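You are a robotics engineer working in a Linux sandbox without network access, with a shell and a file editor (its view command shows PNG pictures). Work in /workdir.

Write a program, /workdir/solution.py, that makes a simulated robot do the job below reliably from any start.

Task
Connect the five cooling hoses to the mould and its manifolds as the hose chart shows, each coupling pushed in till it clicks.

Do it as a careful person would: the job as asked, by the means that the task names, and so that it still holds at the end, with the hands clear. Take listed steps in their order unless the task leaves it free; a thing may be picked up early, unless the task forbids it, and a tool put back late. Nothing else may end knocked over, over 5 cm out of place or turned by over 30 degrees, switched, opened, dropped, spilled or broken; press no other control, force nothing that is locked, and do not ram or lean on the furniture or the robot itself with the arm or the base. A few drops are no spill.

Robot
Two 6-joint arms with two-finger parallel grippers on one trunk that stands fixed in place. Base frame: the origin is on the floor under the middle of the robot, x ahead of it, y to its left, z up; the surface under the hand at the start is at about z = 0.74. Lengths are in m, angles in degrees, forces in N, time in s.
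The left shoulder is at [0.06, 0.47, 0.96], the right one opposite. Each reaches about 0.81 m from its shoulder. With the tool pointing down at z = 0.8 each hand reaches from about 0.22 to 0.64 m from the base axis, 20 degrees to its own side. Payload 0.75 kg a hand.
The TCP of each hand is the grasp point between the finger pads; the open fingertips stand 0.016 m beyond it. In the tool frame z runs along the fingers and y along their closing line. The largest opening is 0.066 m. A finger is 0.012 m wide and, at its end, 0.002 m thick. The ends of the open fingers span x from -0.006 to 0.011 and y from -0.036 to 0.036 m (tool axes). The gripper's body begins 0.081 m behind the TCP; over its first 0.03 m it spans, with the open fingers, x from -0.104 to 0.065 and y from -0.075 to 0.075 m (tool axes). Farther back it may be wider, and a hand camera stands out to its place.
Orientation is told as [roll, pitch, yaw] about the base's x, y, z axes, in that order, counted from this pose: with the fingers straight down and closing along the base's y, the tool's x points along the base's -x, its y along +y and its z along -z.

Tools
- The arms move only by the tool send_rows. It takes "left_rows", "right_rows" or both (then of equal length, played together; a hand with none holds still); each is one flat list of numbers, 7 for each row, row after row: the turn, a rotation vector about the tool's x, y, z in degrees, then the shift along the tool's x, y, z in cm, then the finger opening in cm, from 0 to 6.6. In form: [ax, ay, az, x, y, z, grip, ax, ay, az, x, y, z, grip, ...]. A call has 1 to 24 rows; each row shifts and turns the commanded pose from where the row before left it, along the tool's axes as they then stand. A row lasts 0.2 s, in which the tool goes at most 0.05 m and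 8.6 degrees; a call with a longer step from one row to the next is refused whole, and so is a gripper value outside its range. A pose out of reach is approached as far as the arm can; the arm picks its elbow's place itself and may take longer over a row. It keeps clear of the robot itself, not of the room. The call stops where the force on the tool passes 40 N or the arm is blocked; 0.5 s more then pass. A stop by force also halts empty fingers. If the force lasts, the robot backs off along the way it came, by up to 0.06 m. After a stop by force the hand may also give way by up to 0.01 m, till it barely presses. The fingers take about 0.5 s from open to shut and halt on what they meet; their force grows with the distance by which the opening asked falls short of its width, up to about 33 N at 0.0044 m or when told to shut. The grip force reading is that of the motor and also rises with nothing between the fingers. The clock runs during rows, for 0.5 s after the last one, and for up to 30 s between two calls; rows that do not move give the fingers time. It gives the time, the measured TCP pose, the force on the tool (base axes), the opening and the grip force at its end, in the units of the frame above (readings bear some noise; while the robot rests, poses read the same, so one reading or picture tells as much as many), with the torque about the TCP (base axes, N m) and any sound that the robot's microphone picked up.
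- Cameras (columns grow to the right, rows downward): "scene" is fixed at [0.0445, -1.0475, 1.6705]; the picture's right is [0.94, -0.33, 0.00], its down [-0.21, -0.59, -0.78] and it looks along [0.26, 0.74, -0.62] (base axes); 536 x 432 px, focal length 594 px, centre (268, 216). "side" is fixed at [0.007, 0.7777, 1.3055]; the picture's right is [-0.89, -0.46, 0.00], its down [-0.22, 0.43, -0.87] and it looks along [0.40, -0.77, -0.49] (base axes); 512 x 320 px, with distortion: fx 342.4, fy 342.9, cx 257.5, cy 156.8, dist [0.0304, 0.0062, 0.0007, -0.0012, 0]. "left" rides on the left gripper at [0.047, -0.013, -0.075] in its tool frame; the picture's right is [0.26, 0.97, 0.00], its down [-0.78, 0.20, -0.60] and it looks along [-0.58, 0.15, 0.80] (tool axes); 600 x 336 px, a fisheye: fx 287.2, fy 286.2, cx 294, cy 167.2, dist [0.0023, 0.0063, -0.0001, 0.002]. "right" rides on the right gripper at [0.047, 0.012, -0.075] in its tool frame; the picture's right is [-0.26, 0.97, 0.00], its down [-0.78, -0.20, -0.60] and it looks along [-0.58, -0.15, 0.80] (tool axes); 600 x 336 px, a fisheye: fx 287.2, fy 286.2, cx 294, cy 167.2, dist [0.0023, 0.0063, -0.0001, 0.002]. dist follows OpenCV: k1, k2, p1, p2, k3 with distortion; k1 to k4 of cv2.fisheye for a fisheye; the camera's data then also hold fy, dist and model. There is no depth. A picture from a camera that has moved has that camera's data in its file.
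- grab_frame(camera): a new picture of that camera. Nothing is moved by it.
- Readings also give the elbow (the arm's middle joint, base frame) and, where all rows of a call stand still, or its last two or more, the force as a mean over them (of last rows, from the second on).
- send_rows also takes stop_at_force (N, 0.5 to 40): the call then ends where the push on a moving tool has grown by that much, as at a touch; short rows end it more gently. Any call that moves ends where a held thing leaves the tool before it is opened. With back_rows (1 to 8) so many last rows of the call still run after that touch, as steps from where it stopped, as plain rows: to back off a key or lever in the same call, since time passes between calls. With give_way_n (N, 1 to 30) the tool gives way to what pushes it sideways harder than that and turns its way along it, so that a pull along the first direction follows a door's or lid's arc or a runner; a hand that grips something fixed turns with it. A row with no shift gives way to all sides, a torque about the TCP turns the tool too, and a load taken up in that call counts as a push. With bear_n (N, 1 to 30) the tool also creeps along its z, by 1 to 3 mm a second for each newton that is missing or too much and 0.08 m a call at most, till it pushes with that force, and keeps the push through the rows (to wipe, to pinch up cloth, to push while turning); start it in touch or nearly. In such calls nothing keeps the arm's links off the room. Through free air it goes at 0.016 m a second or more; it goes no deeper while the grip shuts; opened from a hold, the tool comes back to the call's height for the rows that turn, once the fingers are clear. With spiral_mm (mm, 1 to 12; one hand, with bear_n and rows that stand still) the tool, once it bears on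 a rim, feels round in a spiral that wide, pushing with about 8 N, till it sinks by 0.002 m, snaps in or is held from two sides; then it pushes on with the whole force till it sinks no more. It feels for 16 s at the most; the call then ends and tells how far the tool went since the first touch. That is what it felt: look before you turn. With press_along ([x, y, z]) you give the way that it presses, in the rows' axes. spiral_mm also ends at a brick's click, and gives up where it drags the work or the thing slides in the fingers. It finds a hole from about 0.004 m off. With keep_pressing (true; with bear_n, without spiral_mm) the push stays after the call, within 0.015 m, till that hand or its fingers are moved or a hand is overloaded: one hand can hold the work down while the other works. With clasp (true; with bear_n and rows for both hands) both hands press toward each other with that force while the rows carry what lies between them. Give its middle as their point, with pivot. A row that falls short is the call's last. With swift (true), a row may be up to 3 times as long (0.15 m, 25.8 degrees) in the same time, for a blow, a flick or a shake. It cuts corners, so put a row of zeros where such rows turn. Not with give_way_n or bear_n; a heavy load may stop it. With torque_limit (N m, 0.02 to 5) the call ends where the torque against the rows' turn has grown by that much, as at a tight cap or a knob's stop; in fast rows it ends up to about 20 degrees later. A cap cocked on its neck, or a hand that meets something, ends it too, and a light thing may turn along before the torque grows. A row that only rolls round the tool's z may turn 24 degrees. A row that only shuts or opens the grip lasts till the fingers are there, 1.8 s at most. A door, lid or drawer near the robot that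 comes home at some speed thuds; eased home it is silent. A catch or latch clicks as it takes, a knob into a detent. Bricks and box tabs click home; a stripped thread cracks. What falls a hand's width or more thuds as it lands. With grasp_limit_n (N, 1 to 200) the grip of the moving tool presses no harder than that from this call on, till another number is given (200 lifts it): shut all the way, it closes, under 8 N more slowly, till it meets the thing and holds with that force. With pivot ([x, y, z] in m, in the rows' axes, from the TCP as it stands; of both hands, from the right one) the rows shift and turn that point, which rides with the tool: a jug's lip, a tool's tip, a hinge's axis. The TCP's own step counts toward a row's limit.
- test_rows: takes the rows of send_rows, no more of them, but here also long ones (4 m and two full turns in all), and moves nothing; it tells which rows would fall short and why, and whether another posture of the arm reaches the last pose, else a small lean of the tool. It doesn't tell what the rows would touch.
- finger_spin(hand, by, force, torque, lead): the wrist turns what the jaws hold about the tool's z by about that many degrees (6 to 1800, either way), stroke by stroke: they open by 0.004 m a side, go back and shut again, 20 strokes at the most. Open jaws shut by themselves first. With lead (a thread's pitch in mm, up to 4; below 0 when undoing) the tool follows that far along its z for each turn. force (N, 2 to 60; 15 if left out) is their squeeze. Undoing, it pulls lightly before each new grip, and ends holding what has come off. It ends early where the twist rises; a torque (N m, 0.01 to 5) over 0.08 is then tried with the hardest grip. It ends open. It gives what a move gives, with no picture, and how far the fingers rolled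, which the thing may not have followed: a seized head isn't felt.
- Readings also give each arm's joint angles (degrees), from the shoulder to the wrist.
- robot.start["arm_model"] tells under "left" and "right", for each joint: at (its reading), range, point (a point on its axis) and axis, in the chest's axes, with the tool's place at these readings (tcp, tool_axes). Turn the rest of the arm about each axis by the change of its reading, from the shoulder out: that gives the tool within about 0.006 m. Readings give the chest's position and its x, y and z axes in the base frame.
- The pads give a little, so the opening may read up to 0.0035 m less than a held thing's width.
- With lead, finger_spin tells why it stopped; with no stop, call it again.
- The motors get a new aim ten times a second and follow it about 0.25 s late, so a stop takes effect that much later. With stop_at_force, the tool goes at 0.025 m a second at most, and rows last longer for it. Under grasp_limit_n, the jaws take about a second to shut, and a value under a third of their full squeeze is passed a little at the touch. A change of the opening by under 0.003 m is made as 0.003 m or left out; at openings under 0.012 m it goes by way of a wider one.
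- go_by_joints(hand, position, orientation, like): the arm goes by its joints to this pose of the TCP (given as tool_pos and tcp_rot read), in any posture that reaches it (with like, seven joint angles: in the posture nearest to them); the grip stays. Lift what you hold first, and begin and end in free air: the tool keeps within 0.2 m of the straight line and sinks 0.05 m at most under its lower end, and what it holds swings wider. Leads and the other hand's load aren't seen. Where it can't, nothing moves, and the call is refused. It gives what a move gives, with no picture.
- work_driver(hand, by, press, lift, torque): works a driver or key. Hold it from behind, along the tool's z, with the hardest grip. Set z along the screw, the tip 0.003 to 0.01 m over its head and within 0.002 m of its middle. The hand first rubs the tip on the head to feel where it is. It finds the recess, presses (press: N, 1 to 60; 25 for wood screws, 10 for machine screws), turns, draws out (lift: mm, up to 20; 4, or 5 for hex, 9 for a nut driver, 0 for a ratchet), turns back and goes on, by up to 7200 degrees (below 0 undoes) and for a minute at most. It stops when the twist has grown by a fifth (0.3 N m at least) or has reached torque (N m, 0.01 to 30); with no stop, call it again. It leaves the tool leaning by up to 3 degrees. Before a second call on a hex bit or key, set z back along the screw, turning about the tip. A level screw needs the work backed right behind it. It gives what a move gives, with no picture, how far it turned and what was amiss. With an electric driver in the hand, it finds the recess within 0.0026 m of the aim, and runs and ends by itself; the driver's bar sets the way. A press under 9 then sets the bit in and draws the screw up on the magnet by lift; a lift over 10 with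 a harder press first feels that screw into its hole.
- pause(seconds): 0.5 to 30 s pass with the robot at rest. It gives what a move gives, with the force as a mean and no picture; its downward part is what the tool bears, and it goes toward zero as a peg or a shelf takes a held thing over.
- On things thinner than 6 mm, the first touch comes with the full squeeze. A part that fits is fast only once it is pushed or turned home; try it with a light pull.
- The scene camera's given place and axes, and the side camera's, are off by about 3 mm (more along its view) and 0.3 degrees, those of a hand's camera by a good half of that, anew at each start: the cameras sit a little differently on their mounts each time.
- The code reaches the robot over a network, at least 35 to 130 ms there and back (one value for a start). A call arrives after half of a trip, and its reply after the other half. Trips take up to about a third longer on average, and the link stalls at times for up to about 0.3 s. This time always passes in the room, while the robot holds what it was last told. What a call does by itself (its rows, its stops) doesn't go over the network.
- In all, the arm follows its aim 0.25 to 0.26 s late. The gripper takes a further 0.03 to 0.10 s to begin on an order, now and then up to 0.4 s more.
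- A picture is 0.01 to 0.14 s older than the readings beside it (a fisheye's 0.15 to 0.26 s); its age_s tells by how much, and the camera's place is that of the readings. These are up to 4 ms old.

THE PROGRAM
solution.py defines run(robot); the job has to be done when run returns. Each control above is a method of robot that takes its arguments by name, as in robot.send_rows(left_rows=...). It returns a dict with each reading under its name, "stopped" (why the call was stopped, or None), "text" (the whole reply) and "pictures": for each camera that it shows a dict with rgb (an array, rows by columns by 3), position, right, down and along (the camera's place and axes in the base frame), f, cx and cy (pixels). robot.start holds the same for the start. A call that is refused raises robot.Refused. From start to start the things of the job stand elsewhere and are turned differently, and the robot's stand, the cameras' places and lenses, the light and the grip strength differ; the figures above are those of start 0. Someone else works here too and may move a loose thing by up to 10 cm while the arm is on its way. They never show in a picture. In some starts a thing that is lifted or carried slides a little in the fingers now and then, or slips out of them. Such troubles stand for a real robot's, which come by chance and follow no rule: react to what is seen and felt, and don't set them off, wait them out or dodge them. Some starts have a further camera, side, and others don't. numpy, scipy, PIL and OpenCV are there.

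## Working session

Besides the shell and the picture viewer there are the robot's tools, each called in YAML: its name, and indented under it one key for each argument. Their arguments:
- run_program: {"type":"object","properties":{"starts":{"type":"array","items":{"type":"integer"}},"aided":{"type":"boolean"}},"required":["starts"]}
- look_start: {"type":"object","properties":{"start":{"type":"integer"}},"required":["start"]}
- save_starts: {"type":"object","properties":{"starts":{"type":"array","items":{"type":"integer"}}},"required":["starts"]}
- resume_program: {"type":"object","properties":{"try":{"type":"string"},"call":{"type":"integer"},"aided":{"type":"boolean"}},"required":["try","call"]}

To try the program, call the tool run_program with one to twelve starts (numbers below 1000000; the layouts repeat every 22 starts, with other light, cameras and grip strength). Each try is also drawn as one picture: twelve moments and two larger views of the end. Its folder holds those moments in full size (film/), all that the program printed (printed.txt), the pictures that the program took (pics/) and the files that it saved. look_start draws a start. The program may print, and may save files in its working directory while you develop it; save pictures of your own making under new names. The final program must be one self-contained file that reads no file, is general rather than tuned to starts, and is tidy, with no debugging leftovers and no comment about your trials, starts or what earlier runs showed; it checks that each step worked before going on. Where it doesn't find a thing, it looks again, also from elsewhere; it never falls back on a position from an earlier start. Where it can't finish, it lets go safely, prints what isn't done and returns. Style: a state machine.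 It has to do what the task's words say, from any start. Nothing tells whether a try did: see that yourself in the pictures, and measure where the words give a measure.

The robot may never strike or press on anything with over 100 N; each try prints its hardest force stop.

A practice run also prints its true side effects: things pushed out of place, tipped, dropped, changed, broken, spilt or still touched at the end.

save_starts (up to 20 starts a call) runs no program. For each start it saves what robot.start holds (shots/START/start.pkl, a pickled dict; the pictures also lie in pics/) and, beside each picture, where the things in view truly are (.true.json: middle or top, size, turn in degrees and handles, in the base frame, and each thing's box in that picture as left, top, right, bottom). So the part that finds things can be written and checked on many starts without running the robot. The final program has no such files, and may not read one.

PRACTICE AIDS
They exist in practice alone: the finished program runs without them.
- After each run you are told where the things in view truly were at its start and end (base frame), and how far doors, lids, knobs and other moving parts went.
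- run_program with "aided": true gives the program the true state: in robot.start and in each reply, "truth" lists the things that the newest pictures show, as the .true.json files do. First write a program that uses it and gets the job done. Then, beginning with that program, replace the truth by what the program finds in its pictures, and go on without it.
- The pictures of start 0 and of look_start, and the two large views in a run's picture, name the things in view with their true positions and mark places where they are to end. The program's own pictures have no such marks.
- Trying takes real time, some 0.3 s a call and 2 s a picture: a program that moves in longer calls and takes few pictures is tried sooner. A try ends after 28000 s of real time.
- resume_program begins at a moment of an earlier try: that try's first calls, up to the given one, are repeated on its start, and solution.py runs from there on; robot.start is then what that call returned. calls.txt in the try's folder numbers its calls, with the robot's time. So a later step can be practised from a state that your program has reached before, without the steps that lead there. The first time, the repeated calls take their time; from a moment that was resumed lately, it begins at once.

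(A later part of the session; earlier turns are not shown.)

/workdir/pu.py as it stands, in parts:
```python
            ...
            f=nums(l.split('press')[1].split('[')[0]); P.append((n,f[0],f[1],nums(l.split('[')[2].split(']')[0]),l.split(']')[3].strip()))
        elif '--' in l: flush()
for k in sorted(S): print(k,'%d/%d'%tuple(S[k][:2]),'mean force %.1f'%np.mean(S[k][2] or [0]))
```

run_program:
  starts: [47,48,50,51,52,56,58,59,60,61,62,63]

```text
start 47: the program ran to its end; ended at 780 s after 572 calls; force stops 0; side effects: none; picture: runs/019_start47/film.png
truly, at the start (base frame, m): blue hose middle [0.458, 0.494, 0.745]; blue coupling middle [0.579, 0.529, 0.748], turned -102.0 degrees; blue coupling middle [0.554, 0.412, 0.748], turned -102.0 degrees; blue hose middle [0.314, 0.288, 0.745]; blue coupling middle [0.44, 0.278, 0.748], turned -123.0 degrees; blue coupling middle [0.375, 0.177, 0.748], turned -123.0 degrees; black hose middle [0.351, 0.057, 0.745]; black coupling middle [0.464, 0.115, 0.748], turned -91.0 degrees; black coupling middle [0.461, -0.004, 0.748], turned -91.0 degrees; red hose middle [0.296, -0.033, 0.748]; red coupling middle [0.399, 0.04, 0.748], turned -79.0 degrees; red coupling middle [0.414, -0.071, 0.748], turned -80.0 degrees; red hose middle [0.322, -0.234, 0.745]; red coupling middle [0.448, -0.248, 0.748], turned -124.0 degrees; red coupling middle [0.381, -0.347, 0.748], turned -124.0 degrees
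truly, at the end (base frame, m): blue hose middle [0.404, 0.238, 0.775]; blue coupling middle [0.513, 0.312, 0.79], turned -90.0 degrees; blue coupling middle [0.513, 0.163, 0.79], turned -90.0 degrees; blue hose middle [0.408, 0.169, 0.773]; blue coupling middle [0.513, 0.265, 0.79], turned -90.0 degrees; blue coupling middle [0.513, 0.073, 0.789], turned -90.0 degrees; black hose middle [0.406, 0.05, 0.767]; black coupling middle [0.513, 0.117, 0.79], turned -90.0 degrees; black coupling middle [0.513, -0.017, 0.79], turned -90.0 degrees; red hose middle [0.409, -0.069, 0.773]; red coupling middle [0.513, 0.027, 0.79], turned -90.0 degrees; red coupling middle [0.513, -0.165, 0.79], turned -90.0 degrees; red hose middle [0.405, -0.137, 0.774]; red coupling middle [0.513, -0.063, 0.79], turned -90.0 degrees; red coupling middle [0.513, -0.212, 0.79], turned -90.0 degrees
[572] All five hoses are connected.
real 964 s

start 48: the program ran to its end; ended at 763 s after 572 calls; force stops 0; side effects: none; picture: runs/019_start48/film.png
truly, at the start (base frame, m): blue hose middle [0.351, 0.381, 0.745]; blue coupling middle [0.444, 0.467, 0.748], turned -75.0 degrees; blue coupling middle [0.474, 0.351, 0.748], turned -75.0 degrees; blue hose middle [0.318, 0.095, 0.745]; blue coupling middle [0.413, 0.179, 0.748], turned -76.0 degrees; blue coupling middle [0.441, 0.062, 0.748], turned -76.0 degrees; black hose middle [0.329, -0.067, 0.748]; black coupling middle [0.43, 0.006, 0.748], turned -80.0 degrees; black coupling middle [0.448, -0.108, 0.748], turned -82.0 degrees; red hose middle [0.29, -0.078, 0.745]; red coupling middle [0.404, -0.05, 0.748], turned -108.0 degrees; red coupling middle [0.391, -0.162, 0.748], turned -105.0 degrees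; red hose middle [0.33, -0.296, 0.745]; red coupling middle [0.455, -0.281, 0.748], turned -112.0 degrees; red coupling middle [0.411, -0.393, 0.748], turned -112.0 degrees
truly, at the end (base frame, m): blue hose middle [0.405, 0.237, 0.774]; blue coupling middle [0.513, 0.312, 0.79], turned -90.0 degrees; blue coupling middle [0.513, 0.163, 0.79], turned -90.0 degrees; blue hose middle [0.409, 0.169, 0.772]; blue coupling middle [0.513, 0.265, 0.79], turned -90.0 degrees; blue coupling middle [0.513, 0.073, 0.79], turned -90.0 degrees; black hose middle [0.403, 0.051, 0.776]; black coupling middle [0.513, 0.118, 0.79], turned -90.0 degrees; black coupling middle [0.513, -0.017, 0.79], turned -90.0 degrees; red hose middle [0.41, -0.068, 0.77]; red coupling middle [0.513, 0.028, 0.789], turned -90.0 degrees; red coupling middle [0.513, -0.165, 0.79], turned -90.0 degrees; red hose middle [0.405, -0.137, 0.773]; red coupling middle [0.513, -0.062, 0.79], turned -90.0 degrees; red coupling middle [0.513, -0.212, 0.79], turned -90.0 degrees
[572] All five hoses are connected.
real 817 s

start 50: the program ran to its end; ended at 1080 s after 734 calls; force stops 0; side effects: none; picture: runs/019_start50/film.png
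truly, at the start (base frame, m): blue hose middle [0.467, 0.471, 0.745]; blue coupling middle [0.59, 0.497, 0.748], turned -107.0 degrees; blue coupling middle [0.556, 0.382, 0.748], turned -107.0 degrees; blue hose middle [0.354, 0.141, 0.745]; blue coupling middle [0.468, 0.195, 0.748], turned -92.0 degrees; blue coupling middle [0.463, 0.075, 0.748], turned -94.0 degrees; black hose middle [0.35, 0.107, 0.748]; black coupling middle [0.472, 0.12, 0.748], turned -114.0 degrees; black coupling middle [0.432, 0.007, 0.748], turned -114.0 degrees; red hose middle [0.342, -0.075, 0.745]; red coupling middle [0.467, -0.055, 0.748], turned -109.0 degrees; red coupling middle [0.427, -0.168, 0.748], turned -109.0 degrees; red hose middle [0.44, -0.304, 0.745]; red coupling middle [0.566, -0.304, 0.748], turned -118.0 degrees; red coupling middle [0.509, -0.41, 0.748], turned -118.0 degrees
truly, at the end (base frame, m): blue hose middle [0.405, 0.238, 0.774]; blue coupling middle [0.513, 0.312, 0.79], turned -91.0 degrees; blue coupling middle [0.513, 0.163, 0.79], turned -90.0 degrees; blue hose middle [0.41, 0.169, 0.769]; blue coupling middle [0.513, 0.265, 0.79], turned -90.0 degrees; blue coupling middle [0.513, 0.073, 0.79], turned -90.0 degrees; black hose middle [0.404, 0.051, 0.77]; black coupling middle [0.513, 0.118, 0.789], turned -91.0 degrees; black coupling middle [0.513, -0.018, 0.79], turned -90.0 degrees; red hose middle [0.409, -0.067, 0.772]; red coupling middle [0.513, 0.028, 0.79], turned -90.0 degrees; red coupling middle [0.513, -0.165, 0.79], turned -91.0 degrees; red hose middle [0.434, -0.112, 0.781]; red coupling middle [0.513, -0.063, 0.79], turned 90.0 degrees; red coupling middle [0.513, -0.211, 0.79], turned -92.0 degrees
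[524] Setback: the fingers did not close on one coupling
[546] Setback: the fingers did not close on one coupling
[568] Setback: the fingers did not close on one coupling
[639] Setback: the coupling has turned too far in the fingers
[734] All five hoses are connected.
real 1190 s

start 51: the program ran to its end; ended at 799 s after 585 calls; force stops 0; side effects: none; picture: runs/019_start51/film.png
truly, at the start (base frame, m): blue hose middle [0.356, 0.434, 0.745]; blue coupling middle [0.435, 0.533, 0.748], turned -67.0 degrees; blue coupling middle [0.482, 0.423, 0.748], turned -67.0 degrees; blue hose middle [0.295, 0.165, 0.745]; blue coupling middle [0.41, 0.216, 0.748], turned -94.0 degrees; blue coupling middle [0.402, 0.096, 0.748], turned -95.0 degrees; black hose middle [0.301, 0.136, 0.748]; black coupling middle [0.428, 0.166, 0.748], turned -102.0 degrees; black coupling middle [0.391, 0.056, 0.748], turned -101.0 degrees; red hose middle [0.342, -0.043, 0.745]; red coupling middle [0.468, -0.028, 0.748], turned -112.0 degrees; red coupling middle [0.424, -0.139, 0.748], turned -112.0 degrees; red hose middle [0.359, -0.32, 0.745]; red coupling middle [0.412, -0.205, 0.748], turned -53.0 degrees; red coupling middle [0.484, -0.301, 0.748], turned -53.0 degrees
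truly, at the end (base frame, m): blue hose middle [0.405, 0.287, 0.774]; blue coupling middle [0.513, 0.362, 0.79], turned -90.0 degrees; blue coupling middle [0.513, 0.213, 0.79], turned -90.0 degrees; blue hose middle [0.41, 0.218, 0.77]; blue coupling middle [0.513, 0.315, 0.79], turned -90.0 degrees; blue coupling middle [0.513, 0.123, 0.79], turned -90.0 degrees; black hose middle [0.405, 0.1, 0.771]; black coupling middle [0.513, 0.167, 0.79], turned -90.0 degrees; black coupling middle [0.513, 0.032, 0.79], turned -90.0 degrees; red hose middle [0.409, -0.019, 0.773]; red coupling middle [0.513, 0.077, 0.79], turned -90.0 degrees; red coupling middle [0.513, -0.115, 0.79], turned -90.0 degrees; red hose middle [0.404, -0.087, 0.776]; red coupling middle [0.513, -0.012, 0.79], turned -90.0 degrees; red coupling middle [0.513, -0.162, 0.79], turned -89.0 degrees
[484] Setback: the coupling has turned too far in the fingers
[585] All five hoses are connected.
real 894 s

start 52: the program ran to its end; ended at 780 s after 543 calls; force stops 0; side effects: none; picture: runs/019_start52/film.png
truly, at the start (base frame, m): blue hose middle [0.352, 0.396, 0.748]; blue coupling middle [0.418, 0.497, 0.748], turned -62.0 degrees; blue coupling middle [0.477, 0.41, 0.748], turned -59.0 degrees; blue hose middle [0.348, 0.281, 0.748]; blue coupling middle [0.465, 0.32, 0.748], turned -99.0 degrees; blue coupling middle [0.453, 0.211, 0.748], turned -99.0 degrees; black hose middle [0.359, 0.163, 0.745]; black coupling middle [0.432, 0.268, 0.748], turned -60.0 degrees; black coupling middle [0.484, 0.161, 0.748], turned -63.0 degrees; red hose middle [0.339, 0.034, 0.745]; red coupling middle [0.462, 0.076, 0.748], turned -97.0 degrees; red coupling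 middle [0.437, -0.041, 0.748], turned -99.0 degrees; red hose middle [0.33, -0.258, 0.745]; red coupling middle [0.454, -0.235, 0.748], turned -108.0 degrees; red coupling middle [0.418, -0.349, 0.748], turned -108.0 degrees
truly, at the end (base frame, m): blue hose middle [0.405, 0.287, 0.774]; blue coupling middle [0.513, 0.362, 0.79], turned -90.0 degrees; blue coupling middle [0.513, 0.213, 0.79], turned -91.0 degrees; blue hose middle [0.409, 0.217, 0.771]; blue coupling middle [0.513, 0.315, 0.79], turned -89.0 degrees; blue coupling middle [0.512, 0.122, 0.79], turned -89.0 degrees; black hose middle [0.404, 0.1, 0.774]; black coupling middle [0.513, 0.167, 0.79], turned -90.0 degrees; black coupling middle [0.513, 0.032, 0.79], turned -90.0 degrees; red hose middle [0.409, -0.018, 0.771]; red coupling middle [0.513, 0.077, 0.79], turned -90.0 degrees; red coupling middle [0.513, -0.115, 0.79], turned -90.0 degrees; red hose middle [0.405, -0.087, 0.775]; red coupling middle [0.513, -0.013, 0.79], turned -90.0 degrees; red coupling middle [0.513, -0.162, 0.79], turned -90.0 degrees
[543] All five hoses are connected.
real 843 s

start 56: the program ran to its end; ended at 808 s after 603 calls; force stops 1, the hardest at 40 N; side effects: none; picture: runs/019_start56/film.png
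truly, at the start (base frame, m): blue hose middle [0.263, 0.338, 0.745]; blue coupling middle [0.386, 0.369, 0.748], turned -105.0 degrees; blue coupling middle [0.356, 0.253, 0.748], turned -105.0 degrees; blue hose middle [0.267, 0.122, 0.747]; blue coupling middle [0.375, 0.183, 0.748], turned -88.0 degrees; blue coupling middle [0.382, 0.069, 0.748], turned -89.0 degrees; black hose middle [0.303, 0.06, 0.745]; black coupling middle [0.418, 0.114, 0.748], turned -93.0 degrees; black coupling middle [0.411, -0.006, 0.748], turned -93.0 degrees; red hose middle [0.31, -0.178, 0.745]; red coupling middle [0.397, -0.086, 0.748], turned -72.0 degrees; red coupling middle [0.434, -0.2, 0.748], turned -72.0 degrees; red hose middle [0.359, -0.41, 0.745]; red coupling middle [0.428, -0.304, 0.748], turned -61.0 degrees; red coupling middle [0.486, -0.409, 0.748], turned -61.0 degrees
truly, at the end (base frame, m): blue hose middle [0.404, 0.237, 0.775]; blue coupling middle [0.513, 0.312, 0.79], turned -91.0 degrees; blue coupling middle [0.513, 0.163, 0.79], turned -90.0 degrees; blue hose middle [0.408, 0.168, 0.774]; blue coupling middle [0.513, 0.265, 0.79], turned -89.0 degrees; blue coupling middle [0.513, 0.073, 0.79], turned -90.0 degrees; black hose middle [0.405, 0.051, 0.768]; black coupling middle [0.513, 0.117, 0.79], turned -90.0 degrees; black coupling middle [0.513, -0.017, 0.79], turned -91.0 degrees; red hose middle [0.409, -0.068, 0.772]; red coupling middle [0.513, 0.028, 0.789], turned -90.0 degrees; red coupling middle [0.513, -0.165, 0.79], turned -90.0 degrees; red hose middle [0.405, -0.137, 0.773]; red coupling middle [0.513, -0.063, 0.79], turned -89.0 degrees; red coupling middle [0.513, -0.212, 0.79], turned -90.0 degrees
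[603] All five hoses are connected.
real 934 s

start 58: the program ran to its end; ended at 844 s after 592 calls; force stops 3, the hardest at 40 N; side effects: none; picture: runs/019_start58/film.png
truly, at the start (base frame, m): blue hose middle [0.37, 0.478, 0.745]; blue coupling middle [0.491, 0.516, 0.748], turned -101.0 degrees; blue coupling middle [0.468, 0.398, 0.748], turned -101.0 degrees; blue hose middle [0.27, 0.11, 0.748]; blue coupling middle [0.371, 0.179, 0.748], turned -83.0 degrees; blue coupling middle [0.389, 0.069, 0.748], turned -84.0 degrees; black hose middle [0.327, 0.057, 0.745]; black coupling middle [0.442, 0.11, 0.748], turned -94.0 degrees; black coupling middle [0.434, -0.01, 0.748], turned -94.0 degrees; red hose middle [0.342, -0.132, 0.745]; red coupling middle [0.454, -0.074, 0.748], turned -91.0 degrees; red coupling middle [0.452, -0.194, 0.748], turned -91.0 degrees; red hose middle [0.248, -0.18, 0.748]; red coupling middle [0.37, -0.143, 0.748], turned -99.0 degrees; red coupling middle [0.345, -0.261, 0.748], turned -103.0 degrees
truly, at the end (base frame, m): blue hose middle [0.404, 0.236, 0.779]; blue coupling middle [0.513, 0.312, 0.79], turned -90.0 degrees; blue coupling middle [0.513, 0.163, 0.79], turned -90.0 degrees; blue hose middle [0.408, 0.168, 0.776]; blue coupling middle [0.513, 0.265, 0.79], turned -90.0 degrees; blue coupling middle [0.513, 0.073, 0.79], turned -90.0 degrees; black hose middle [0.405, 0.051, 0.769]; black coupling middle [0.513, 0.118, 0.79], turned -90.0 degrees; black coupling middle [0.513, -0.017, 0.79], turned -90.0 degrees; red hose middle [0.405, -0.137, 0.77]; red coupling middle [0.513, -0.062, 0.79], turned -90.0 degrees; red coupling middle [0.513, -0.212, 0.79],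 turned -90.0 degrees; red hose middle [0.408, -0.069, 0.776]; red coupling middle [0.513, 0.027, 0.79], turned -89.0 degrees; red coupling middle [0.513, -0.165, 0.79], turned -90.0 degrees
[524] Setback: the right hand was stopped in row 4 (right hand): the force on the tool passed its limit at 40 N (the readings
[525] Setback: the right hand was stopped in row 3 (right hand): the force on the tool passed its limit at 40 N (the readings
[592] All five hoses are connected.
real 881 s

start 59: the program ran to its end; ended at 913 s after 654 calls; force stops 2, the hardest at 40 N; side effects: none; picture: runs/019_start59/film.png
truly, at the start (base frame, m): blue hose middle [0.34, 0.203, 0.745]; blue coupling middle [0.383, 0.316, 0.748], turned -52.0 degrees; blue coupling middle [0.471, 0.228, 0.748], turned -56.0 degrees; blue hose middle [0.309, 0.171, 0.748]; blue coupling middle [0.411, 0.23, 0.748], turned -86.0 degrees; blue coupling middle [0.422, 0.166, 0.748], turned -64.0 degrees; black hose middle [0.356, 0.054, 0.748]; black coupling middle [0.465, 0.096, 0.748], turned -102.0 degrees; black coupling middle [0.466, -0.025, 0.748], turned -104.0 degrees; red hose middle [0.301, 0.024, 0.745]; red coupling middle [0.429, 0.062, 0.748], turned -99.0 degrees; red coupling middle [0.388, -0.067, 0.748], turned -105.0 degrees; red hose middle [0.323, -0.192, 0.745]; red coupling middle [0.434, -0.13, 0.748], turned -89.0 degrees; red coupling middle [0.435, -0.25, 0.748], turned -89.0 degrees
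truly, at the end (base frame, m): blue hose middle [0.406, 0.236, 0.768]; blue coupling middle [0.513, 0.312, 0.79], turned -90.0 degrees; blue coupling middle [0.513, 0.162, 0.79], turned -90.0 degrees; blue hose middle [0.409, 0.168, 0.773]; blue coupling middle [0.513, 0.265, 0.79], turned -90.0 degrees; blue coupling middle [0.513, 0.072, 0.79], turned -90.0 degrees; black hose middle [0.403, 0.051, 0.775]; black coupling middle [0.513, 0.118, 0.79], turned -90.0 degrees; black coupling middle [0.513, -0.018, 0.789], turned -90.0 degrees; red hose middle [0.408, -0.069, 0.773]; red coupling middle [0.513, 0.027, 0.79], turned -89.0 degrees; red coupling middle [0.513, -0.165, 0.79], turned -91.0 degrees; red hose middle [0.405, -0.14, 0.769]; red coupling middle [0.512, -0.063, 0.789], turned -89.0 degrees; red coupling middle [0.513, -0.212, 0.79], turned -90.0 degrees
[654] All five hoses are connected.
real 1074 s

start 60: the program ran to its end; ended at 857 s after 647 calls; force stops 1, the hardest at 40 N; side effects: none; picture: runs/019_start60/film.png
truly, at the start (base frame, m): blue hose middle [0.261, 0.334, 0.745]; blue coupling middle [0.323, 0.444, 0.748], turned -58.0 degrees; blue coupling middle [0.387, 0.343, 0.748], turned -58.0 degrees; blue hose middle [0.285, 0.116, 0.748]; blue coupling middle [0.408, 0.142, 0.748], turned -104.0 degrees; blue coupling middle [0.378, 0.036, 0.748], turned -103.0 degrees; black hose middle [0.348, 0.173, 0.745]; black coupling middle [0.465, 0.223, 0.748], turned -95.0 degrees; black coupling middle [0.454, 0.103, 0.748], turned -95.0 degrees; red hose middle [0.319, -0.044, 0.745]; red coupling middle [0.446, -0.045, 0.748], turned -118.0 degrees; red coupling middle [0.388, -0.15, 0.748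], turned -118.0 degrees; red hose middle [0.35, -0.32, 0.745]; red coupling middle [0.434, -0.226, 0.748], turned -70.0 degrees; red coupling middle [0.475, -0.338, 0.748], turned -70.0 degrees
truly, at the end (base frame, m): blue hose middle [0.412, 0.208, 0.781]; blue coupling middle [0.513, 0.312, 0.79], turned -89.0 degrees; blue coupling middle [0.513, 0.162, 0.789], turned -89.0 degrees; blue hose middle [0.409, 0.166, 0.769]; blue coupling middle [0.513, 0.265, 0.79], turned -88.0 degrees; blue coupling middle [0.513, 0.072, 0.79], turned -90.0 degrees; black hose middle [0.406, 0.065, 0.776]; black coupling middle [0.513, 0.118, 0.791], turned -91.0 degrees; black coupling middle [0.513, -0.017, 0.79], turned -90.0 degrees; red hose middle [0.409, -0.068, 0.771]; red coupling middle [0.513, 0.028, 0.79], turned -90.0 degrees; red coupling middle [0.513, -0.165, 0.79], turned -90.0 degrees; red hose middle [0.405, -0.137, 0.774]; red coupling middle [0.513, -0.062, 0.79], turned -90.0 degrees; red coupling middle [0.513, -0.212, 0.79], turned -90.0 degrees
[392] Setback: the coupling did not click
[647] All five hoses are connected.
real 958 s

start 61: the program ran to its end; ended at 739 s after 544 calls; force stops 0; side effects: none; picture: runs/019_start61/film.png
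truly, at the start (base frame, m): blue hose middle [0.356, 0.47, 0.745]; blue coupling middle [0.472, 0.514, 0.748], turned -97.0 degrees; blue coupling middle [0.461, 0.395, 0.748], turned -102.0 degrees; blue hose middle [0.352, 0.332, 0.745]; blue coupling middle [0.482, 0.336, 0.748], turned -115.0 degrees; blue coupling middle [0.423, 0.231, 0.748], turned -116.0 degrees; black hose middle [0.34, -0.076, 0.745]; black coupling middle [0.44, -0.001, 0.748], turned -84.0 degrees; black coupling middle [0.46, -0.127, 0.748], turned -85.0 degrees; red hose middle [0.313, -0.081, 0.747]; red coupling middle [0.439, -0.08, 0.748], turned -114.0 degrees; red coupling middle [0.39, -0.175, 0.748], turned -113.0 degrees; red hose middle [0.381, -0.284, 0.745]; red coupling middle [0.467, -0.191, 0.748], turned -71.0 degrees; red coupling middle [0.505, -0.305, 0.748], turned -71.0 degrees
truly, at the end (base frame, m): blue hose middle [0.404, 0.237, 0.776]; blue coupling middle [0.513, 0.312, 0.79], turned -90.0 degrees; blue coupling middle [0.513, 0.163, 0.79], turned -90.0 degrees; blue hose middle [0.409, 0.168, 0.774]; blue coupling middle [0.513, 0.265, 0.79], turned -89.0 degrees; blue coupling middle [0.513, 0.073, 0.79], turned -90.0 degrees; black hose middle [0.409, 0.031, 0.768]; black coupling middle [0.513, 0.117, 0.79], turned -90.0 degrees; black coupling middle [0.513, -0.018, 0.79], turned -90.0 degrees; red hose middle [0.412, -0.11, 0.775]; red coupling middle [0.513, -0.062, 0.789], turned -91.0 degrees; red coupling middle [0.513, -0.212, 0.79], turned -91.0 degrees; red hose middle [0.407, -0.068, 0.78]; red coupling middle [0.513, 0.027, 0.79], turned -89.0 degrees; red coupling middle [0.513, -0.165, 0.79], turned -90.0 degrees
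[544] All five hoses are connected.
real 847 s

start 62: the program ran to its end; ended at 1966 s after 1459 calls; force stops 7, the hardest at 40 N; side effects: none; picture: runs/019_start62/film.png
truly, at the start (base frame, m): blue hose middle [0.37, 0.536, 0.745]; blue coupling middle [0.494, 0.513, 0.748], turned -129.0 degrees; blue coupling middle [0.419, 0.419, 0.748], turned -129.0 degrees; blue hose middle [0.314, 0.33, 0.745]; blue coupling middle [0.429, 0.347, 0.748], turned -109.0 degrees; blue coupling middle [0.417, 0.274, 0.748], turned -91.0 degrees; black hose middle [0.328, 0.175, 0.745]; black coupling middle [0.456, 0.181, 0.748], turned -116.0 degrees; black coupling middle [0.4, 0.075, 0.748], turned -113.0 degrees; red hose middle [0.377, 0.003, 0.749]; red coupling middle [0.491, 0.068, 0.748], turned -93.0 degrees; red coupling middle [0.484, -0.051, 0.748], turned -93.0 degrees; red hose middle [0.346, -0.22, 0.745]; red coupling middle [0.471, -0.2, 0.748], turned -109.0 degrees; red coupling middle [0.431, -0.313, 0.748], turned -109.0 degrees
truly, at the end (base frame, m): blue hose middle [0.404, 0.287, 0.775]; blue coupling middle [0.512, 0.362, 0.79], turned -90.0 degrees; blue coupling middle [0.513, 0.213, 0.79], turned -90.0 degrees; blue hose middle [0.408, 0.219, 0.775]; blue coupling middle [0.513, 0.315, 0.79], turned -90.0 degrees; blue coupling middle [0.513, 0.123, 0.79], turned -92.0 degrees; black hose middle [0.404, 0.098, 0.773]; black coupling middle [0.513, 0.168, 0.79], turned -90.0 degrees; black coupling middle [0.513, 0.032, 0.789], turned -89.0 degrees; red hose middle [0.411, -0.025, 0.77]; red coupling middle [0.513, 0.078, 0.79], turned -89.0 degrees; red coupling middle [0.513, -0.114, 0.79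], turned -91.0 degrees; red hose middle [0.405, -0.086, 0.77]; red coupling middle [0.513, -0.012, 0.789], turned -90.0 degrees; red coupling middle [0.513, -0.162, 0.79], turned -90.0 degrees
[541] Setback: the coupling slipped from the fingers
[580] Setback: the coupling has turned too far in the fingers
[1459] Not connected: ports 5, 6
real 1650 s

start 63: the program ran to its end; ended at 795 s after 549 calls; force stops 0; side effects: none; picture: runs/019_start63/film.png
truly, at the start (base frame, m): blue hose middle [0.344, 0.49, 0.745]; blue coupling middle [0.469, 0.469, 0.748], turned -128.0 degrees; blue coupling middle [0.395, 0.374, 0.748], turned -128.0 degrees; blue hose middle [0.316, 0.19, 0.745]; blue coupling middle [0.385, 0.297, 0.748], turned -61.0 degrees; blue coupling middle [0.442, 0.192, 0.748], turned -61.0 degrees; black hose middle [0.305, 0.037, 0.748]; black coupling middle [0.382, 0.131, 0.748], turned -68.0 degrees; black coupling middle [0.43, 0.036, 0.748], turned -64.0 degrees; red hose middle [0.326, 0.001, 0.745]; red coupling middle [0.437, 0.065, 0.748], turned -86.0 degrees; red coupling middle [0.438, -0.054, 0.748], turned -87.0 degrees; red hose middle [0.316, -0.172, 0.745]; red coupling middle [0.441, -0.153, 0.748], turned -110.0 degrees; red coupling middle [0.4, -0.266, 0.748], turned -110.0 degrees
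truly, at the end (base frame, m): blue hose middle [0.404, 0.236, 0.777]; blue coupling middle [0.513, 0.312, 0.79], turned -91.0 degrees; blue coupling middle [0.513, 0.162, 0.79], turned -89.0 degrees; blue hose middle [0.408, 0.168, 0.777]; blue coupling middle [0.513, 0.265, 0.79], turned -89.0 degrees; blue coupling middle [0.513, 0.073, 0.79], turned -90.0 degrees; black hose middle [0.404, 0.051, 0.774]; black coupling middle [0.513, 0.117, 0.79], turned -90.0 degrees; black coupling middle [0.513, -0.017, 0.79], turned -90.0 degrees; red hose middle [0.409, -0.069, 0.772]; red coupling middle [0.513, 0.028, 0.79], turned -90.0 degrees; red coupling middle [0.513, -0.165, 0.789], turned -90.0 degrees; red hose middle [0.406, -0.138, 0.768]; red coupling middle [0.513, -0.063, 0.79], turned -89.0 degrees; red coupling middle [0.513, -0.212, 0.79], turned -90.0 degrees
[549] All five hoses are connected.
real 851 s
```

```bash
cd /workdir && grep -v "tip\|down\|held" runs/019_start62/notes.txt | awk -F'[][]' '$2>=480 && $2<=800' | cut -c1-170 | grep -v "press [0-9]/\|press 1[0-9]/\|-- \(choose\|carry\|aim\)\|   \(blue\|black\|red\)" | head -150
```

```text
[480] -- let_go
[482] -- survey
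[489] loose red(-46,-29,7|21|0.87)
[489] plan 0.97 red(-46,-29)>4
[489] move left red [-45.9 -28.8   8. ] 4 {'lean': 25, 'roll': 0, 'place': -0.006, 'opening': 0.0235} roll 0 cost 0.95 None
[489] -- pick
[491]   seen [-0.6  0.8 -0.3] 41 0.75 0.98 54
[493]   seen [-0.5 -0.5  0.3] 40 0.65 0.85 40
[497]   shut 0.0146 [ 4.4 -4.9  5.8]
[497]   taken [ 2.1  0.  17.3] [-0.899 -0.     0.437]
[508] -- push
[515]   press 20/3.0 [11.4 -0.1 -0.5] [-19.8   1.2   6.2]   b0.0 [ 0.2 -0.2]
[516]   press 22/5.0 [12.4 -0.1 -0.4] [-23.5   5.8   7.5]   b0.0 [ 0.5 -0.1]
[517]   press 22/5.0 [16.9  0.   0.2] [-13.3  -5.3   5.6]   b0.4 [0.2 0.5]
[518]   press 23/5.0 [16.8  0.2  0.3] [-28.4  10.3   4. ]   b0.8 [0.2 0.4]
[519]   press 23/5.0 [17.8  0.2  0.6] [-23.    4.1   4.7]   b1.2 [0.2 0.5]
[520]   press 24/5.0 [21.4  0.   1.6] [-21.8   5.2  10.4]   b1.6 [0.2 0.9]
[521]   press 24/5.0 [23.1  0.1  2. ] [-17.    0.1   7.1]   b2.0 [0.1 1.2]
[522]   press 24/4.4 [23.2  0.1  1.9] [-17.3  -1.1  11.6]   b2.4 [0.1 1.2]
[536] -- push
[541] PRINT Setback: the coupling slipped from the fingers
[541] -- recover
[541] -- let_go
[543] -- survey
[554] loose red(-29,-30,8|19|0.88)
[554]   seat 4 0.34 21.0 19
[554] plan 2.23 red(-29,-30)>4
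[554] move left red [-28.6 -29.8   8. ] 4 {'lean': 9, 'roll': -8, 'place': -0.002, 'opening': 0.0235} roll 0 cost 2.21 None
[554] -- pick
[557]   seen [0.1 0.9 0.1] 40 0.68 0.99 0
[559]   seen [ 0.1 -0.1  0.1] 21 0.50 0.71 0
[563]   shut 0.0144 [ 0.9 -1.2  2.9]
[563]   taken [ 2.2  0.  13.4] [-0.988  0.     0.151]
[574] -- push
[580] PRINT Setback: the coupling has turned too far in the fingers
[580] -- recover
[583] -- let_go
[585] -- survey
[593] loose red(-69,-24,7|29|0.91)
[593]   seat 4 0.35 21.4 17
[593] plan 0.63 red(-69,-24)>4
[593] move left red [-69.  -23.7   8. ] 4 {'lean': 25, 'roll': 0, 'place': -0.006, 'opening': 0.034} roll 0 cost 0.60 None
[593] -- pick
[596]   seen [-1.4  0.5 -0.1] 39 0.74 0.97 0
[598]   seen [-0.2 -0.3  0.3] 37 0.60 0.93 53
[602]   shut 0.0144 [ 2.5 -1.3  0.9]
[602]   taken [-0.6  0.  13.3] [-0.904 -0.     0.428]
[613] -- push
[638] -- push
[649]   press -6/-0.0 [15.4  0.   0.5] [16.1 -9.7 -1.5]   b0.0 [ 0.1 -0.1]
[650] -- let_go
[652] -- survey
[652] -- inspect
[660]   seat A 0.76 14.5 22
[660]   seat B 0.76 14.9 23
[660]   seat 1 0.80 15.1 27
[660]   seat 2 0.75 14.3 55
[660]   seat 3 0.77 14.5 34
[660]   seat 4 0.79 15.1 25
[660]   seat 5 0.50 4.0 4
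[660]   seat 6 0.50 2.7 1
[660]   seat C 0.72 14.6 29
[660]   seat D 0.76 15.6 24
[660] -- survey
[672] loose 
[672]   seat 5 0.68 12.9 56
[672]   seat 6 0.71 11.9 92
[672] move left black [-24.2 -67.5  50. ] 5 {'lean': 31, 'roll': 0, 'place': -0.006, 'opening': 0.034} roll 0 cost 0.92 None
[672] -- pick
[675]   seen [ 0.9  0.  -0.9] 31 0.58 0.72 0
[677]   seen [-0.1  0.3  0.5] 36 0.60 0.72 0
[681]   shut 0.0144 [-0.2 -0.4 -0.6]
[681]   taken [-2.7  0.  13.2] [-0.869  0.     0.495]
[681] -- push
[687]   press 20/6.5 [15.6  0.2 -1.7] [-22.2   6.7   2.7]   b0.0 [ 0.2 -0.1]
[688]   press 22/8.8 [16.4  0.  -1.4] [-18.9   0.1   2.3]   b0.0 [0.2 0. ]
[689]   press 24/10.8 [16.7  0.2 -1.2] [-32.3  17.7   0.3]   b0.0 [0. 0.]
[690]   press 24/10.8 [16.3 -0.2 -0.7] [ 1.5 -3.3  2.8]  stopped in row 3 (left hand): the force on the tool passed its limit at 40 N (the readings are from after the sto
[692]   press -6/-0.0 [16.  -0.3 -0.3] [ 15.8 -12.5  -2.9]   b0.0 [-0.7  0.5]
[693] -- let_go
[695] -- survey
[704] loose 
[704]   seat 6 0.70 12.0 59
[704] move right red [ -25.1 -112.5   50. ] 6 {'lean': 31, 'roll': 0, 'place': -0.006, 'opening': 0.034} roll 0 cost 1.21 None
[704] -- pick
[706]   seen [0.3 0.8 1.3] 28 0.53 0.75 0
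[708]   seen [-0.2  0.4 -0.1] 33 0.57 0.73 0
[712]   shut 0.0144 [ 0.6  0.5 -0.9]
[712]   taken [-2.2 -0.  12.4] [-0.882  0.     0.471]
[712] -- push
[727]   press -6/-0.0 [24.9  1.6 -2. ] [ -5.5 -13.1   4.5]   b0.0 [ 0.2 -0.1]
[728] -- let_go
[730] -- survey
[730] -- inspect
[740]   seat A 0.75 14.7 26
[740]   seat B 0.76 15.1 23
[740]   seat 1 0.79 15.0 33
[740]   seat 2 0.75 14.5 62
[740]   seat 3 0.77 14.4 30
[740]   seat 4 0.79 15.0 29
[740]   seat 5 0.50 4.1 2
[740]   seat 6 0.50 2.0 0
[740]   seat C 0.75 14.9 35
[740]   seat D 0.77 15.0 22
[740] -- survey
[752] loose 
[752]   seat 5 0.67 13.9 56
[752]   seat 6 0.71 13.2 93
[752] move left black [-23.2 -67.5  50. ] 5 {'lean': 31, 'roll': 0, 'place': -0.006, 'opening': 0.034} roll 0 cost 0.92 None
[752] -- pick
[755]   seen [ 1.1  0.2 -0.6] 27 0.51 0.72 182
[757]   seen [ 0.6 -0.2 -0.3] 40 0.69 0.72 0
[761]   shut 0.0144 [-0.3  0.6  0.6]
[761]   taken [-2.2 -0.  14.3] [-0.873  0.     0.488]
[761] -- push
[767]   press 20/6.5 [16.7  0.2 -2.2] [-20.2   2.1   4.2]   b0.0 [ 0.3 -0.2]
[768]   press 22/8.8 [16.7  0.3 -2.2] [-29.4  13.8   2.7]   b0.0 [ 0.4 -0.2]
[769]   press 22/8.8 [18.3 -0.3 -2.3] [-15.3  -4.2   3.7]   b0.4 [-0.1  0.2]
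[770]   press 23/8.8 [18.3 -0.2 -2.3] [-28.   11.6   2.6]   b0.8 [-0.1  0.2]
[771]   press 23/8.8 [18.5 -0.4 -2.4] [-21.3   3.2   5.4]   b1.2 [-0.1  0.2]
[772]   press 24/8.8 [19.6 -0.2 -2.8] [-24.    5.4   5. ]   b1.6 [0.2 0.4]
[773]   press 24/8.8 [23.6  0.1 -2.3] [-17.2   2.    1.5]   b2.0 [0.2 0.7]
[774]   press 24/8.8 [24.4 -0.1 -2.4] [-18.7   1.9   1.8]   b2.4 [-0.   0.8]
[777]   press -6/-0.0 [23.9 -0.4 -2.2] [13.3 -8.2 -0.8]   b0.0 [-0.2  0.4]
[778] -- let_go
[780] -- survey
[789] loose 
[789]   seat 6 0.70 13.1 66
[789] move right red [ -24.  -112.5   50. ] 6 {'lean': 31, 'roll': 0, 'place': -0.006, 'opening': 0.034} roll 0 cost 1.22 None
[789] -- pick
[791]   seen [0.4 0.3 0.5] 27 0.51 0.73 137
[793]   seen [-0.   0.6 -0.2] 27 0.47 0.73 0
[797]   shut 0.0144 [-0.5  0.1  0.6]
[797]   taken [-2.4 -0.  14.2] [-0.882 -0.     0.47 ]
[797] -- push
```

View /workdir/runs/019_start50/film.png

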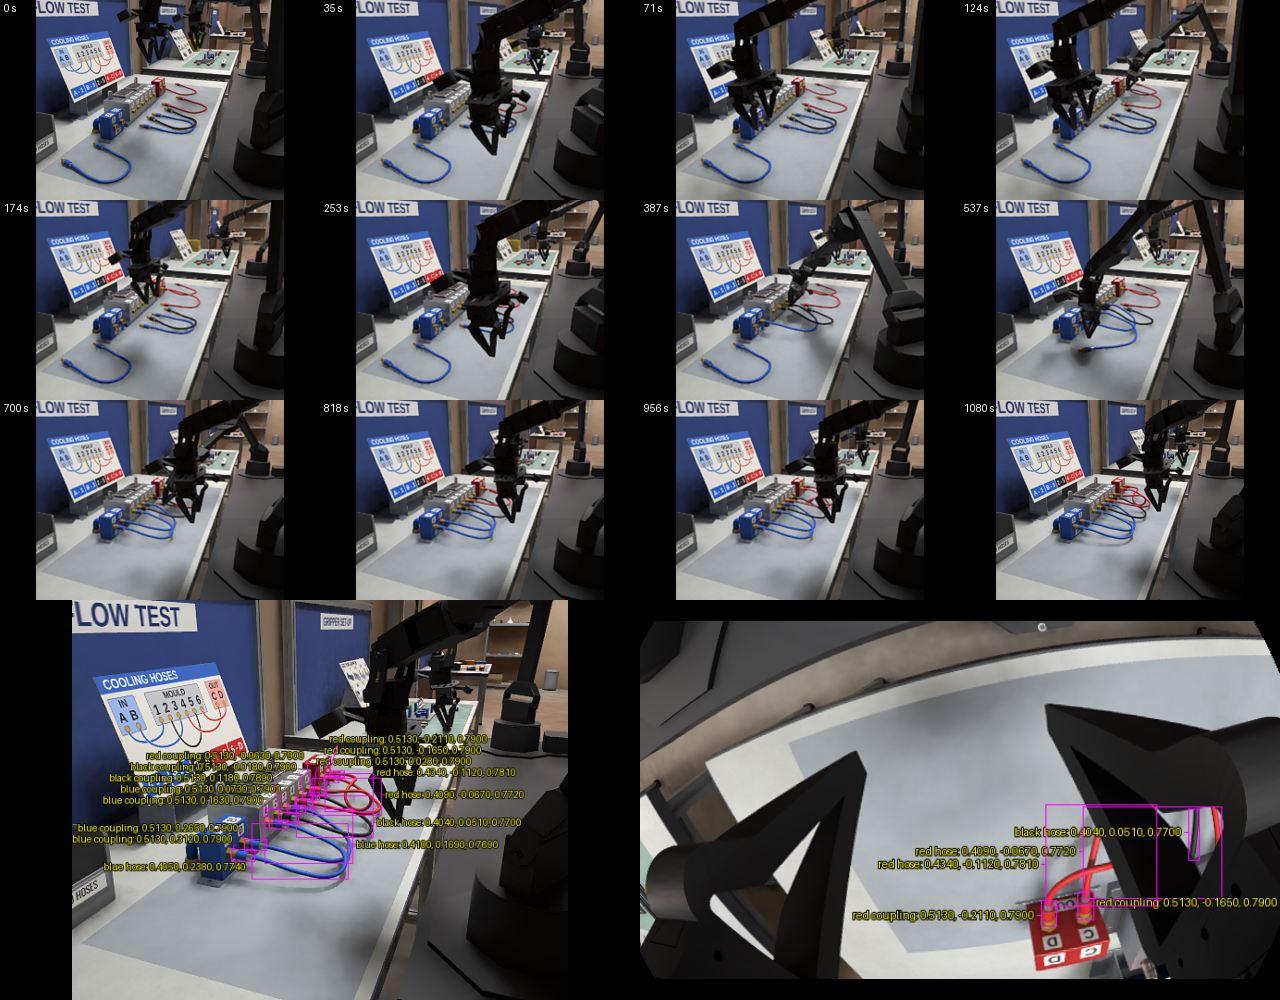

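```bash
cd /workdir && sed -i "s/elif '--' in l: flush()/elif '] --' in l: flush()/" pu.py && python3 pu.py -f $(ls runs | grep ^019 | grep -v start62); grep -c SLID runs/019*/notes.txt | tr '\n' ' '
```

```text
48  379 r red 4  l25 r16  ax 23 t0 [-0.1, -0.1]     10:6.5 14:10.2 15:11.1 16:12.6 | 16/2 [12.6, 1.3, -0.3] 
51  479 r red 6  l17 r8   ax 15 t0 [1.2, -0.6]       | 4/0 [2.4, 0.6, -6.2] 
56  525 r red 4  l17 r24  ax 17 t0 [-0.0, 1.0]      10:3.3 14:9.2 15:10.9 | 16/3 [11.2, -0.3, 0.2] 
56  549 r red 4  l17 r24  ax 14 t0 [0.4, 1.1]       12:2.3 16:9.1 18:9.9 | 19/9 [11.2, -0.2, 0.7] 
58  511 r red 4  l25 r16  ax 28 t0 [0.0, -0.0]      12:5.6 18:9.5 19:11.3 20:12.0 | 20/7 [12.0, -0.3, 0.0] 
58  545 l red 4  l31 r0   ax 28 t0 [0.0, -0.0]      12:7.0 16:7.3 17:8.7 | 18/2 [8.8, -0.5, -4.0] 
59  515 l red 4  l25 r0   ax 25 t0 [0.2, 0.4]       12:8.2 16:10.0 17:11.4 | 18/2 [11.3, 0.0, -0.9] F
60  332 r red 4  l25 r16  ax 24 t0 [0.5, 0.8]       12:5.2 18:9.8 19:10.6 20:11.2 | 20/6 [11.2, 1.2, -0.1] 
60  358 r red 4  l25 r16  ax 25 t0 [0.5, 0.4]       12:4.4 18:10.0 19:10.6 20:11.5 | 20/6 [11.5, 1.2, 0.3] 
60  384 r red 4  l25 r16  ax 21 t0 [-0.5, 0.6]      12:6.0 18:10.2 19:10.8 | 19/6 [10.8, 0.8, -0.0] F
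(9, 'inner') 8/8 mean force 19.1
(9, 'outer') 16/16 mean force 21.8
(17, 'inner') 16/19 mean force 20.4
(17, 'outer') 19/19 mean force 20.2
(25, 'inner') 39/45 mean force 18.8
(25, 'outer') 9/9 mean force 20.0
(31, 'inner') 3/4 mean force 19.7
runs/019_start47/notes.txt:1 runs/019_start48/notes.txt:1 runs/019_start50/notes.txt:1 runs/019_start51/notes.txt:2 runs/019_start52/notes.txt:1 runs/019_start56/notes.txt:2 runs/019_start58/notes.txt:3 runs/019_start59/notes.txt:1 runs/019_start60/notes.txt:1 runs/019_start61/notes.txt:0 runs/019_start62/notes.txt:4 runs/019_start63/notes.txt:1 
```

```bash
cd /workdir && nt(){ awk -F'[][]' -v a=$2 -v b=$3 '$2>=a && $2<=b' runs/$1/notes.txt | cut -c1-170 | grep -v "   \(blue\|black\|red\) \|-- \(choose\|carry\)"; echo; }; nt 019_start50 505 660; nt 019_start51 465 486; nt 019_start58 500 530
```

```text
[516] loose red(-28,-459,7|-28|0.90) red(29,-354,7|-28|0.92)
[516] plan 1.31 red(29,-354)>6 red(-28,-459)>D
[516] move right red [  29.2 -353.6    8. ] 6 {'lean': 31, 'roll': 0, 'place': -0.006, 'opening': 0.034} roll 0 cost 0.44 None
[516] -- pick
[518]   seen [ 0.7 -0.2  0.2] 36 0.78 0.96 0
[520]   seen [ 0.4 -0.2  0.4] 44 0.73 0.89 0
[521]   down [ 0.6  0.3 19. ] [-13.7  -5.6  14.8]
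[522]   down [ 5.7  1.4 19.3] [-21.6 -10.1  31. ]
[524]   shut 0.0 [ 5.5  1.2 19.6]
[524] PRINT Setback: the fingers did not close on one coupling
[524] -- recover
[524] -- let_go
[526] -- survey
[538] loose red(-28,-459,7|-28|0.90) red(29,-354,7|-28|0.93)
[538] plan 2.21 red(29,-354)>6 red(-28,-459)>D
[538] move right red [  29.4 -354.     8. ] 6 {'lean': 25, 'roll': 0, 'place': -0.01, 'opening': 0.028} roll 0 cost 1.34 None
[538] -- pick
[540]   seen [ 1.  -0.2 -0.1] 33 0.58 0.99 0
[542]   seen [0.  0.4 0. ] 36 0.62 0.86 0
[543]   down [-4.1 -3.6 14.5] [-10.4  -4.4   7.9]
[544]   down [ 3.4 -0.1 13.6] [-15.9  -8.1  21. ]
[546]   shut 0.0 [ 4.8  1.6 15.5]
[546] PRINT Setback: the fingers did not close on one coupling
[546] -- recover
[546] -- let_go
[548] -- survey
[560] loose red(-28,-460,7|-28|0.89) red(31,-352,7|-27|0.92)
[560] plan 3.18 red(31,-352)>6 red(-28,-460)>D
[560] move right red [  31.2 -351.6    8. ] 6 {'lean': 31, 'roll': 0, 'place': -0.006, 'opening': 0.028} roll 0 cost 2.32 None
[560] -- pick
[562]   seen [ 0.8 -0.2  0. ] 33 0.67 0.96 0
[564]   seen [-0.2  0.3  0.5] 42 0.70 0.84 0
[565]   down [ 1.4 -0.5 19.1] [-7.5 -3.  13.5]
[566]   down [ 5.2  0.6 18.9] [-18.9  -9.9  27.4]
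[568]   shut 0.0 [ 4.8  1.2 18.6]
[568] PRINT Setback: the fingers did not close on one coupling
[568] -- recover
[568] -- let_go
[570] -- survey
[582] loose red(-28,-460,8|-29|0.89) red(30,-352,8|-27|0.91)
[582] plan 3.57 red(-28,-460)>D red(30,-352)>6
[582] move right red [ -28.1 -459.6    8. ] D {'lean': 17, 'roll': 0, 'place': -0.006, 'opening': 0.034} roll 0 cost 0.10 None
[582] -- pick
[584]   seen [1.3 0.3 0.1] 44 0.75 1.00 0
[586]   seen [-0.2 -0.2  0.6] 45 0.73 0.89 0
[587]   down [-0.   0.3 11.5] [1.1 0.8 3.5]
[588]   down [-0.8 -0.5  3.8] [0.9 0.6 4. ]
[589]   down [-1.  -0.6  1. ] [1.7 0.2 3.4]
[590]   shut 0.0145 [-1.3 -0.7  0.7]
[590]   taken [-3.1  0.  13.1] [-0.957  0.     0.289]
[591] -- aim
[592]   held [-3.3 -0.2 12. ] [-0.958 -0.002  0.287] 22.5 
[593]   tip [-24.   -1.1  -2.7] [ 1.     0.004 -0.007]
[594]   tip [-14.1  -0.4  -1. ]
[595]   held [-3.5 -0.1 12.3] [-0.961 -0.006  0.277] 18.3 
[596]   tip [-10.9  -0.3   0.1]
[597]   tip [-5.6  0.7  0.5]
[598]   held [-3.5 -0.2 12.4] [-0.96  -0.004  0.281] 16.6 
[599]   tip [-3.1  1.1  0.6]
[600]   tip [-1.   1.6  0.7]
[601]   tip [1.  0.1 0.6]
[601] -- push
[602]   press 4/0.0 [ 2.5 -0.4  0.4] [-8.9 -4.4  0.5]   b0.0 [-0.  -0.1]
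[603]   press 8/0.0 [3.1 0.3 0.2] [-12.2  -2.3   1.9]   b0.0 [ 0.1 -0.1]
[604]   press 12/0.0 [5.3 0.3 0.1] [-17.5  -5.2  -2.3]   b0.0 [ 0. -0.]
[605]   press 16/0.0 [8.4 0.5 1.4] [-17.   -2.8  -0.4]   b0.0 [-0.   0.2]
[606]   press 18/0.0 [9.9 0.5 1.1] [-25.3  -7.1   3. ]   b0.0 [-0.  -0.1]
[607]   press 20/0.0 [10.3  0.7  1.1] [-29.7  -6.2   4.2]   b0.0 [ 0.1 -0.2]
[608]   press 20/0.0 [10.4  0.8  1. ] [-22.   -1.3   6.6]   b0.4 [ 0.1 -0.2]
[609]   press 21/0.0 [11.3  1.   1. ] [-19.8  -0.3   5.5]   b0.8 [-0.5 -0.1]
[610]   press 21/0.0 [15.2  0.6  1.1] [-21.8  -2.6   2.3] snap  b1.2 [-0.1  0.7]
[611]   press 10/0.0 [15.4  0.2 -0.4] [-19.1  -5.6   6. ]   b0.0 [-0.2 -0.6]
[612]   press 0/0.0 [15.3 -0.1 -0.6] [4.  2.7 5. ]   b0.0 [-0.5 -0.4]
[613]   press -6/-0.0 [15.1 -0.2 -0.7] [13.6  4.9 -3.8]   b0.0 [-0.3  0.1]
[614]   press 0/0.0 [15.1  0.  -0.6] [ 2.4  1.8 -0.1]   b0.0 [0.  0.1]
[614] -- let_go
[616] -- survey
[628] loose red(-42,-302,9|-59|0.90)
[628] plan 2.18 red(-42,-302)>6
[628] move right red [ -42.4 -302.5    8. ] 6 {'lean': 9, 'roll': 0, 'place': -0.002, 'opening': 0.028} roll 8 cost 1.95 None
[628] -- pick
[630]   seen [ 1.7 -1.  -0.3] 46 0.78 1.00 0
[632]   seen [0.2 0.  0.3] 39 0.62 0.98 0
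[633]   down [-1.6 -1.5 11.6] [-0.9 -0.8  3.6]
[634]   down [-0.6 -4.4  5. ] [-4.  -2.2  5.5]
[635]   down [ 0.3 -4.9  3.8] [-14.3  -9.9  15.8]
[637]   shut 0.0148 [ 0.7 -4.7  3.9]
[637]   taken [ 6.3  0.  13.9] [-0.988  0.     0.157]
[638] -- aim
[639]   held [ 7.4  0.  13.9] [-0.992 -0.004 -0.124] 31.2 SLID
[639] PRINT Setback: the coupling has turned too far in the fingers
[639] -- recover
[639] -- lay_down
[641]   held [ 7.2 -0.2 14.6] [-0.984 -0.005 -0.175] 41.1 
[642] -- let_go
[644] -- survey
[650] loose 

[465]   down [-4.  -1.9  1.4] [-10.8  -8.6   8.8]
[466]   shut 0.0145 [-2.6  1.5  1.2]
[466]   taken [-3.4 -0.  13.7] [-0.96  -0.     0.279]
[467] -- aim
[468]   held [-6.1 -0.1 13.6] [-0.967  0.001  0.256] 22.3 SLID
[469]   tip [-25.7  -1.7  -7.7] [ 1.     0.001 -0.012]
[470]   tip [-23.   -1.2  -1.3] [ 1.    -0.002 -0.013]
[471]   tip [-14.3  -1.6  -0.8]
[472]   held [-6.  -0.3 13.4] [-0.963  0.009  0.268] 21.4 
[473]   tip [-10.4   0.2  -0.1]
[474]   tip [-6.9  0.2  0.3]
[475]   held [-5.8 -0.2 13.1] [-0.965  0.007  0.264] 20.3 
[476]   tip [-2.8  0.3  1.7]
[477]   tip [-1.  -0.6  1.1]
[478]   tip [ 0.9  1.2 -0.6]
[478] -- push
[479]   press 4/0.0 [ 2.4  0.6 -6.2] [10.  17.5 -1.8]   b0.0 [0.1 0.2]
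[480]   press 2/0.0 [ 3.2  0.9 -5.6] [ 6.5  9.3 -0.7]   b0.0 [-0.7  0.4]
[481]   press 0/0.0 [ 2.8  1.2 -6.5] [10.4 12.5  0.4]   b0.0 [-0.2  0.4]
[483] -- aim
[484]   held [-6.8 -0.3 12.2] [-0.996  0.007  0.084] 23.6 SLID
[484] PRINT Setback: the coupling has turned too far in the fingers
[484] -- recover
[484] -- lay_down
[486]   held [-6.3 -0.4 11.9] [-0.995  0.003  0.101] 21.9 

[500] -- aim
[501]   held [-6.4 -0.1 14.7] [-0.885 -0.005  0.466] 25.4 SLID
[502]   tip [-21.5   0.3   0.2] [1.    0.003 0.007]
[503]   tip [-14.4   0.1   0.3]
[504]   held [-6.2 -0.3 14.6] [-0.878 -0.011  0.478] 27.1 
[505]   tip [-10.6   0.4   0.5]
[506]   tip [-6.4 -0.3 -0.1]
[507]   held [-6.3 -0.2 14.6] [-0.881 -0.01   0.473] 26.7 
[508]   tip [-4.1  0.9  0.4]
[509]   tip [-0.5 -0.9  0.7]
[510]   tip [ 1.1  0.  -0. ]
[510] -- push
[511]   press 4/0.0 [ 3.4 -0.7  0.4] [-11.7 -12.3   1.6]   b0.0 [-0.2 -0.2]
[512]   press 8/0.0 [ 3.7 -0.5  0.3] [-10.3  -1.4   0.7]   b0.0 [ 0.2 -0.2]
[513]   press 12/0.0 [ 5.6 -1.2  1.1] [-17.3  -7.2   0.4]   b0.0 [ 0.4 -0. ]
[514]   press 16/4.4 [ 9.3 -1.5  2.1] [-17.8  -7.2   1.3]   b0.0 [-0.1  0.1]
[515]   press 18/6.8 [ 9.5 -1.3  2. ] [-26.9 -16.4   5. ]   b0.0 [-0.4 -0.3]
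[516]   press 18/6.8 [10.1 -1.1  1.7] [-19.2  -7.2   7.2]   b0.4 [-0.6 -0.2]
[517]   press 19/6.8 [11.3 -0.5  0.1] [-24.1 -14.8   6.8]   b0.8 [ 0.  -0.1]
[518]   press 19/6.8 [11.6 -0.4 -0. ] [-18.1  -5.3   5.9]   b1.2 [-0.2 -0.2]
[519]   press 20/6.8 [12.  -0.3  0. ] [-19.2  -5.6   5.4]   b1.6 [-0.5 -0.1]
[520]   press 20/6.8 [12.3 -0.1 -0.2] [-15.4  -0.1   3.8]   b2.0 [-0.6 -0.3]
[521]   press 20/6.8 [12.7  0.5 -0.7] [-21.3  -9.7   4.9]   b2.4 [-0.7 -0.2]
[522]   press 9/0.0 [13.9  0.2 -0.9] [-17.4 -10.3   3.1]   b0.0 [ 0.2 -0.3]
[523]   press 0/0.0 [13.8  0.2 -0.7] [ 4.1  5.7 -1.8]   b0.0 [-0.3 -0.2]
[524] PRINT Setback: the right hand was stopped in row 4 (right hand): the force on the tool passed its limit at 40 N (the readings are from after the stop); the commande
[524] -- recover
[524] -- lay_down
[525] PRINT Setback: the right hand was stopped in row 3 (right hand): the force on the tool passed its limit at 40 N (the readings are from after the stop); the commande
[525] -- let_go
[527] -- survey
```

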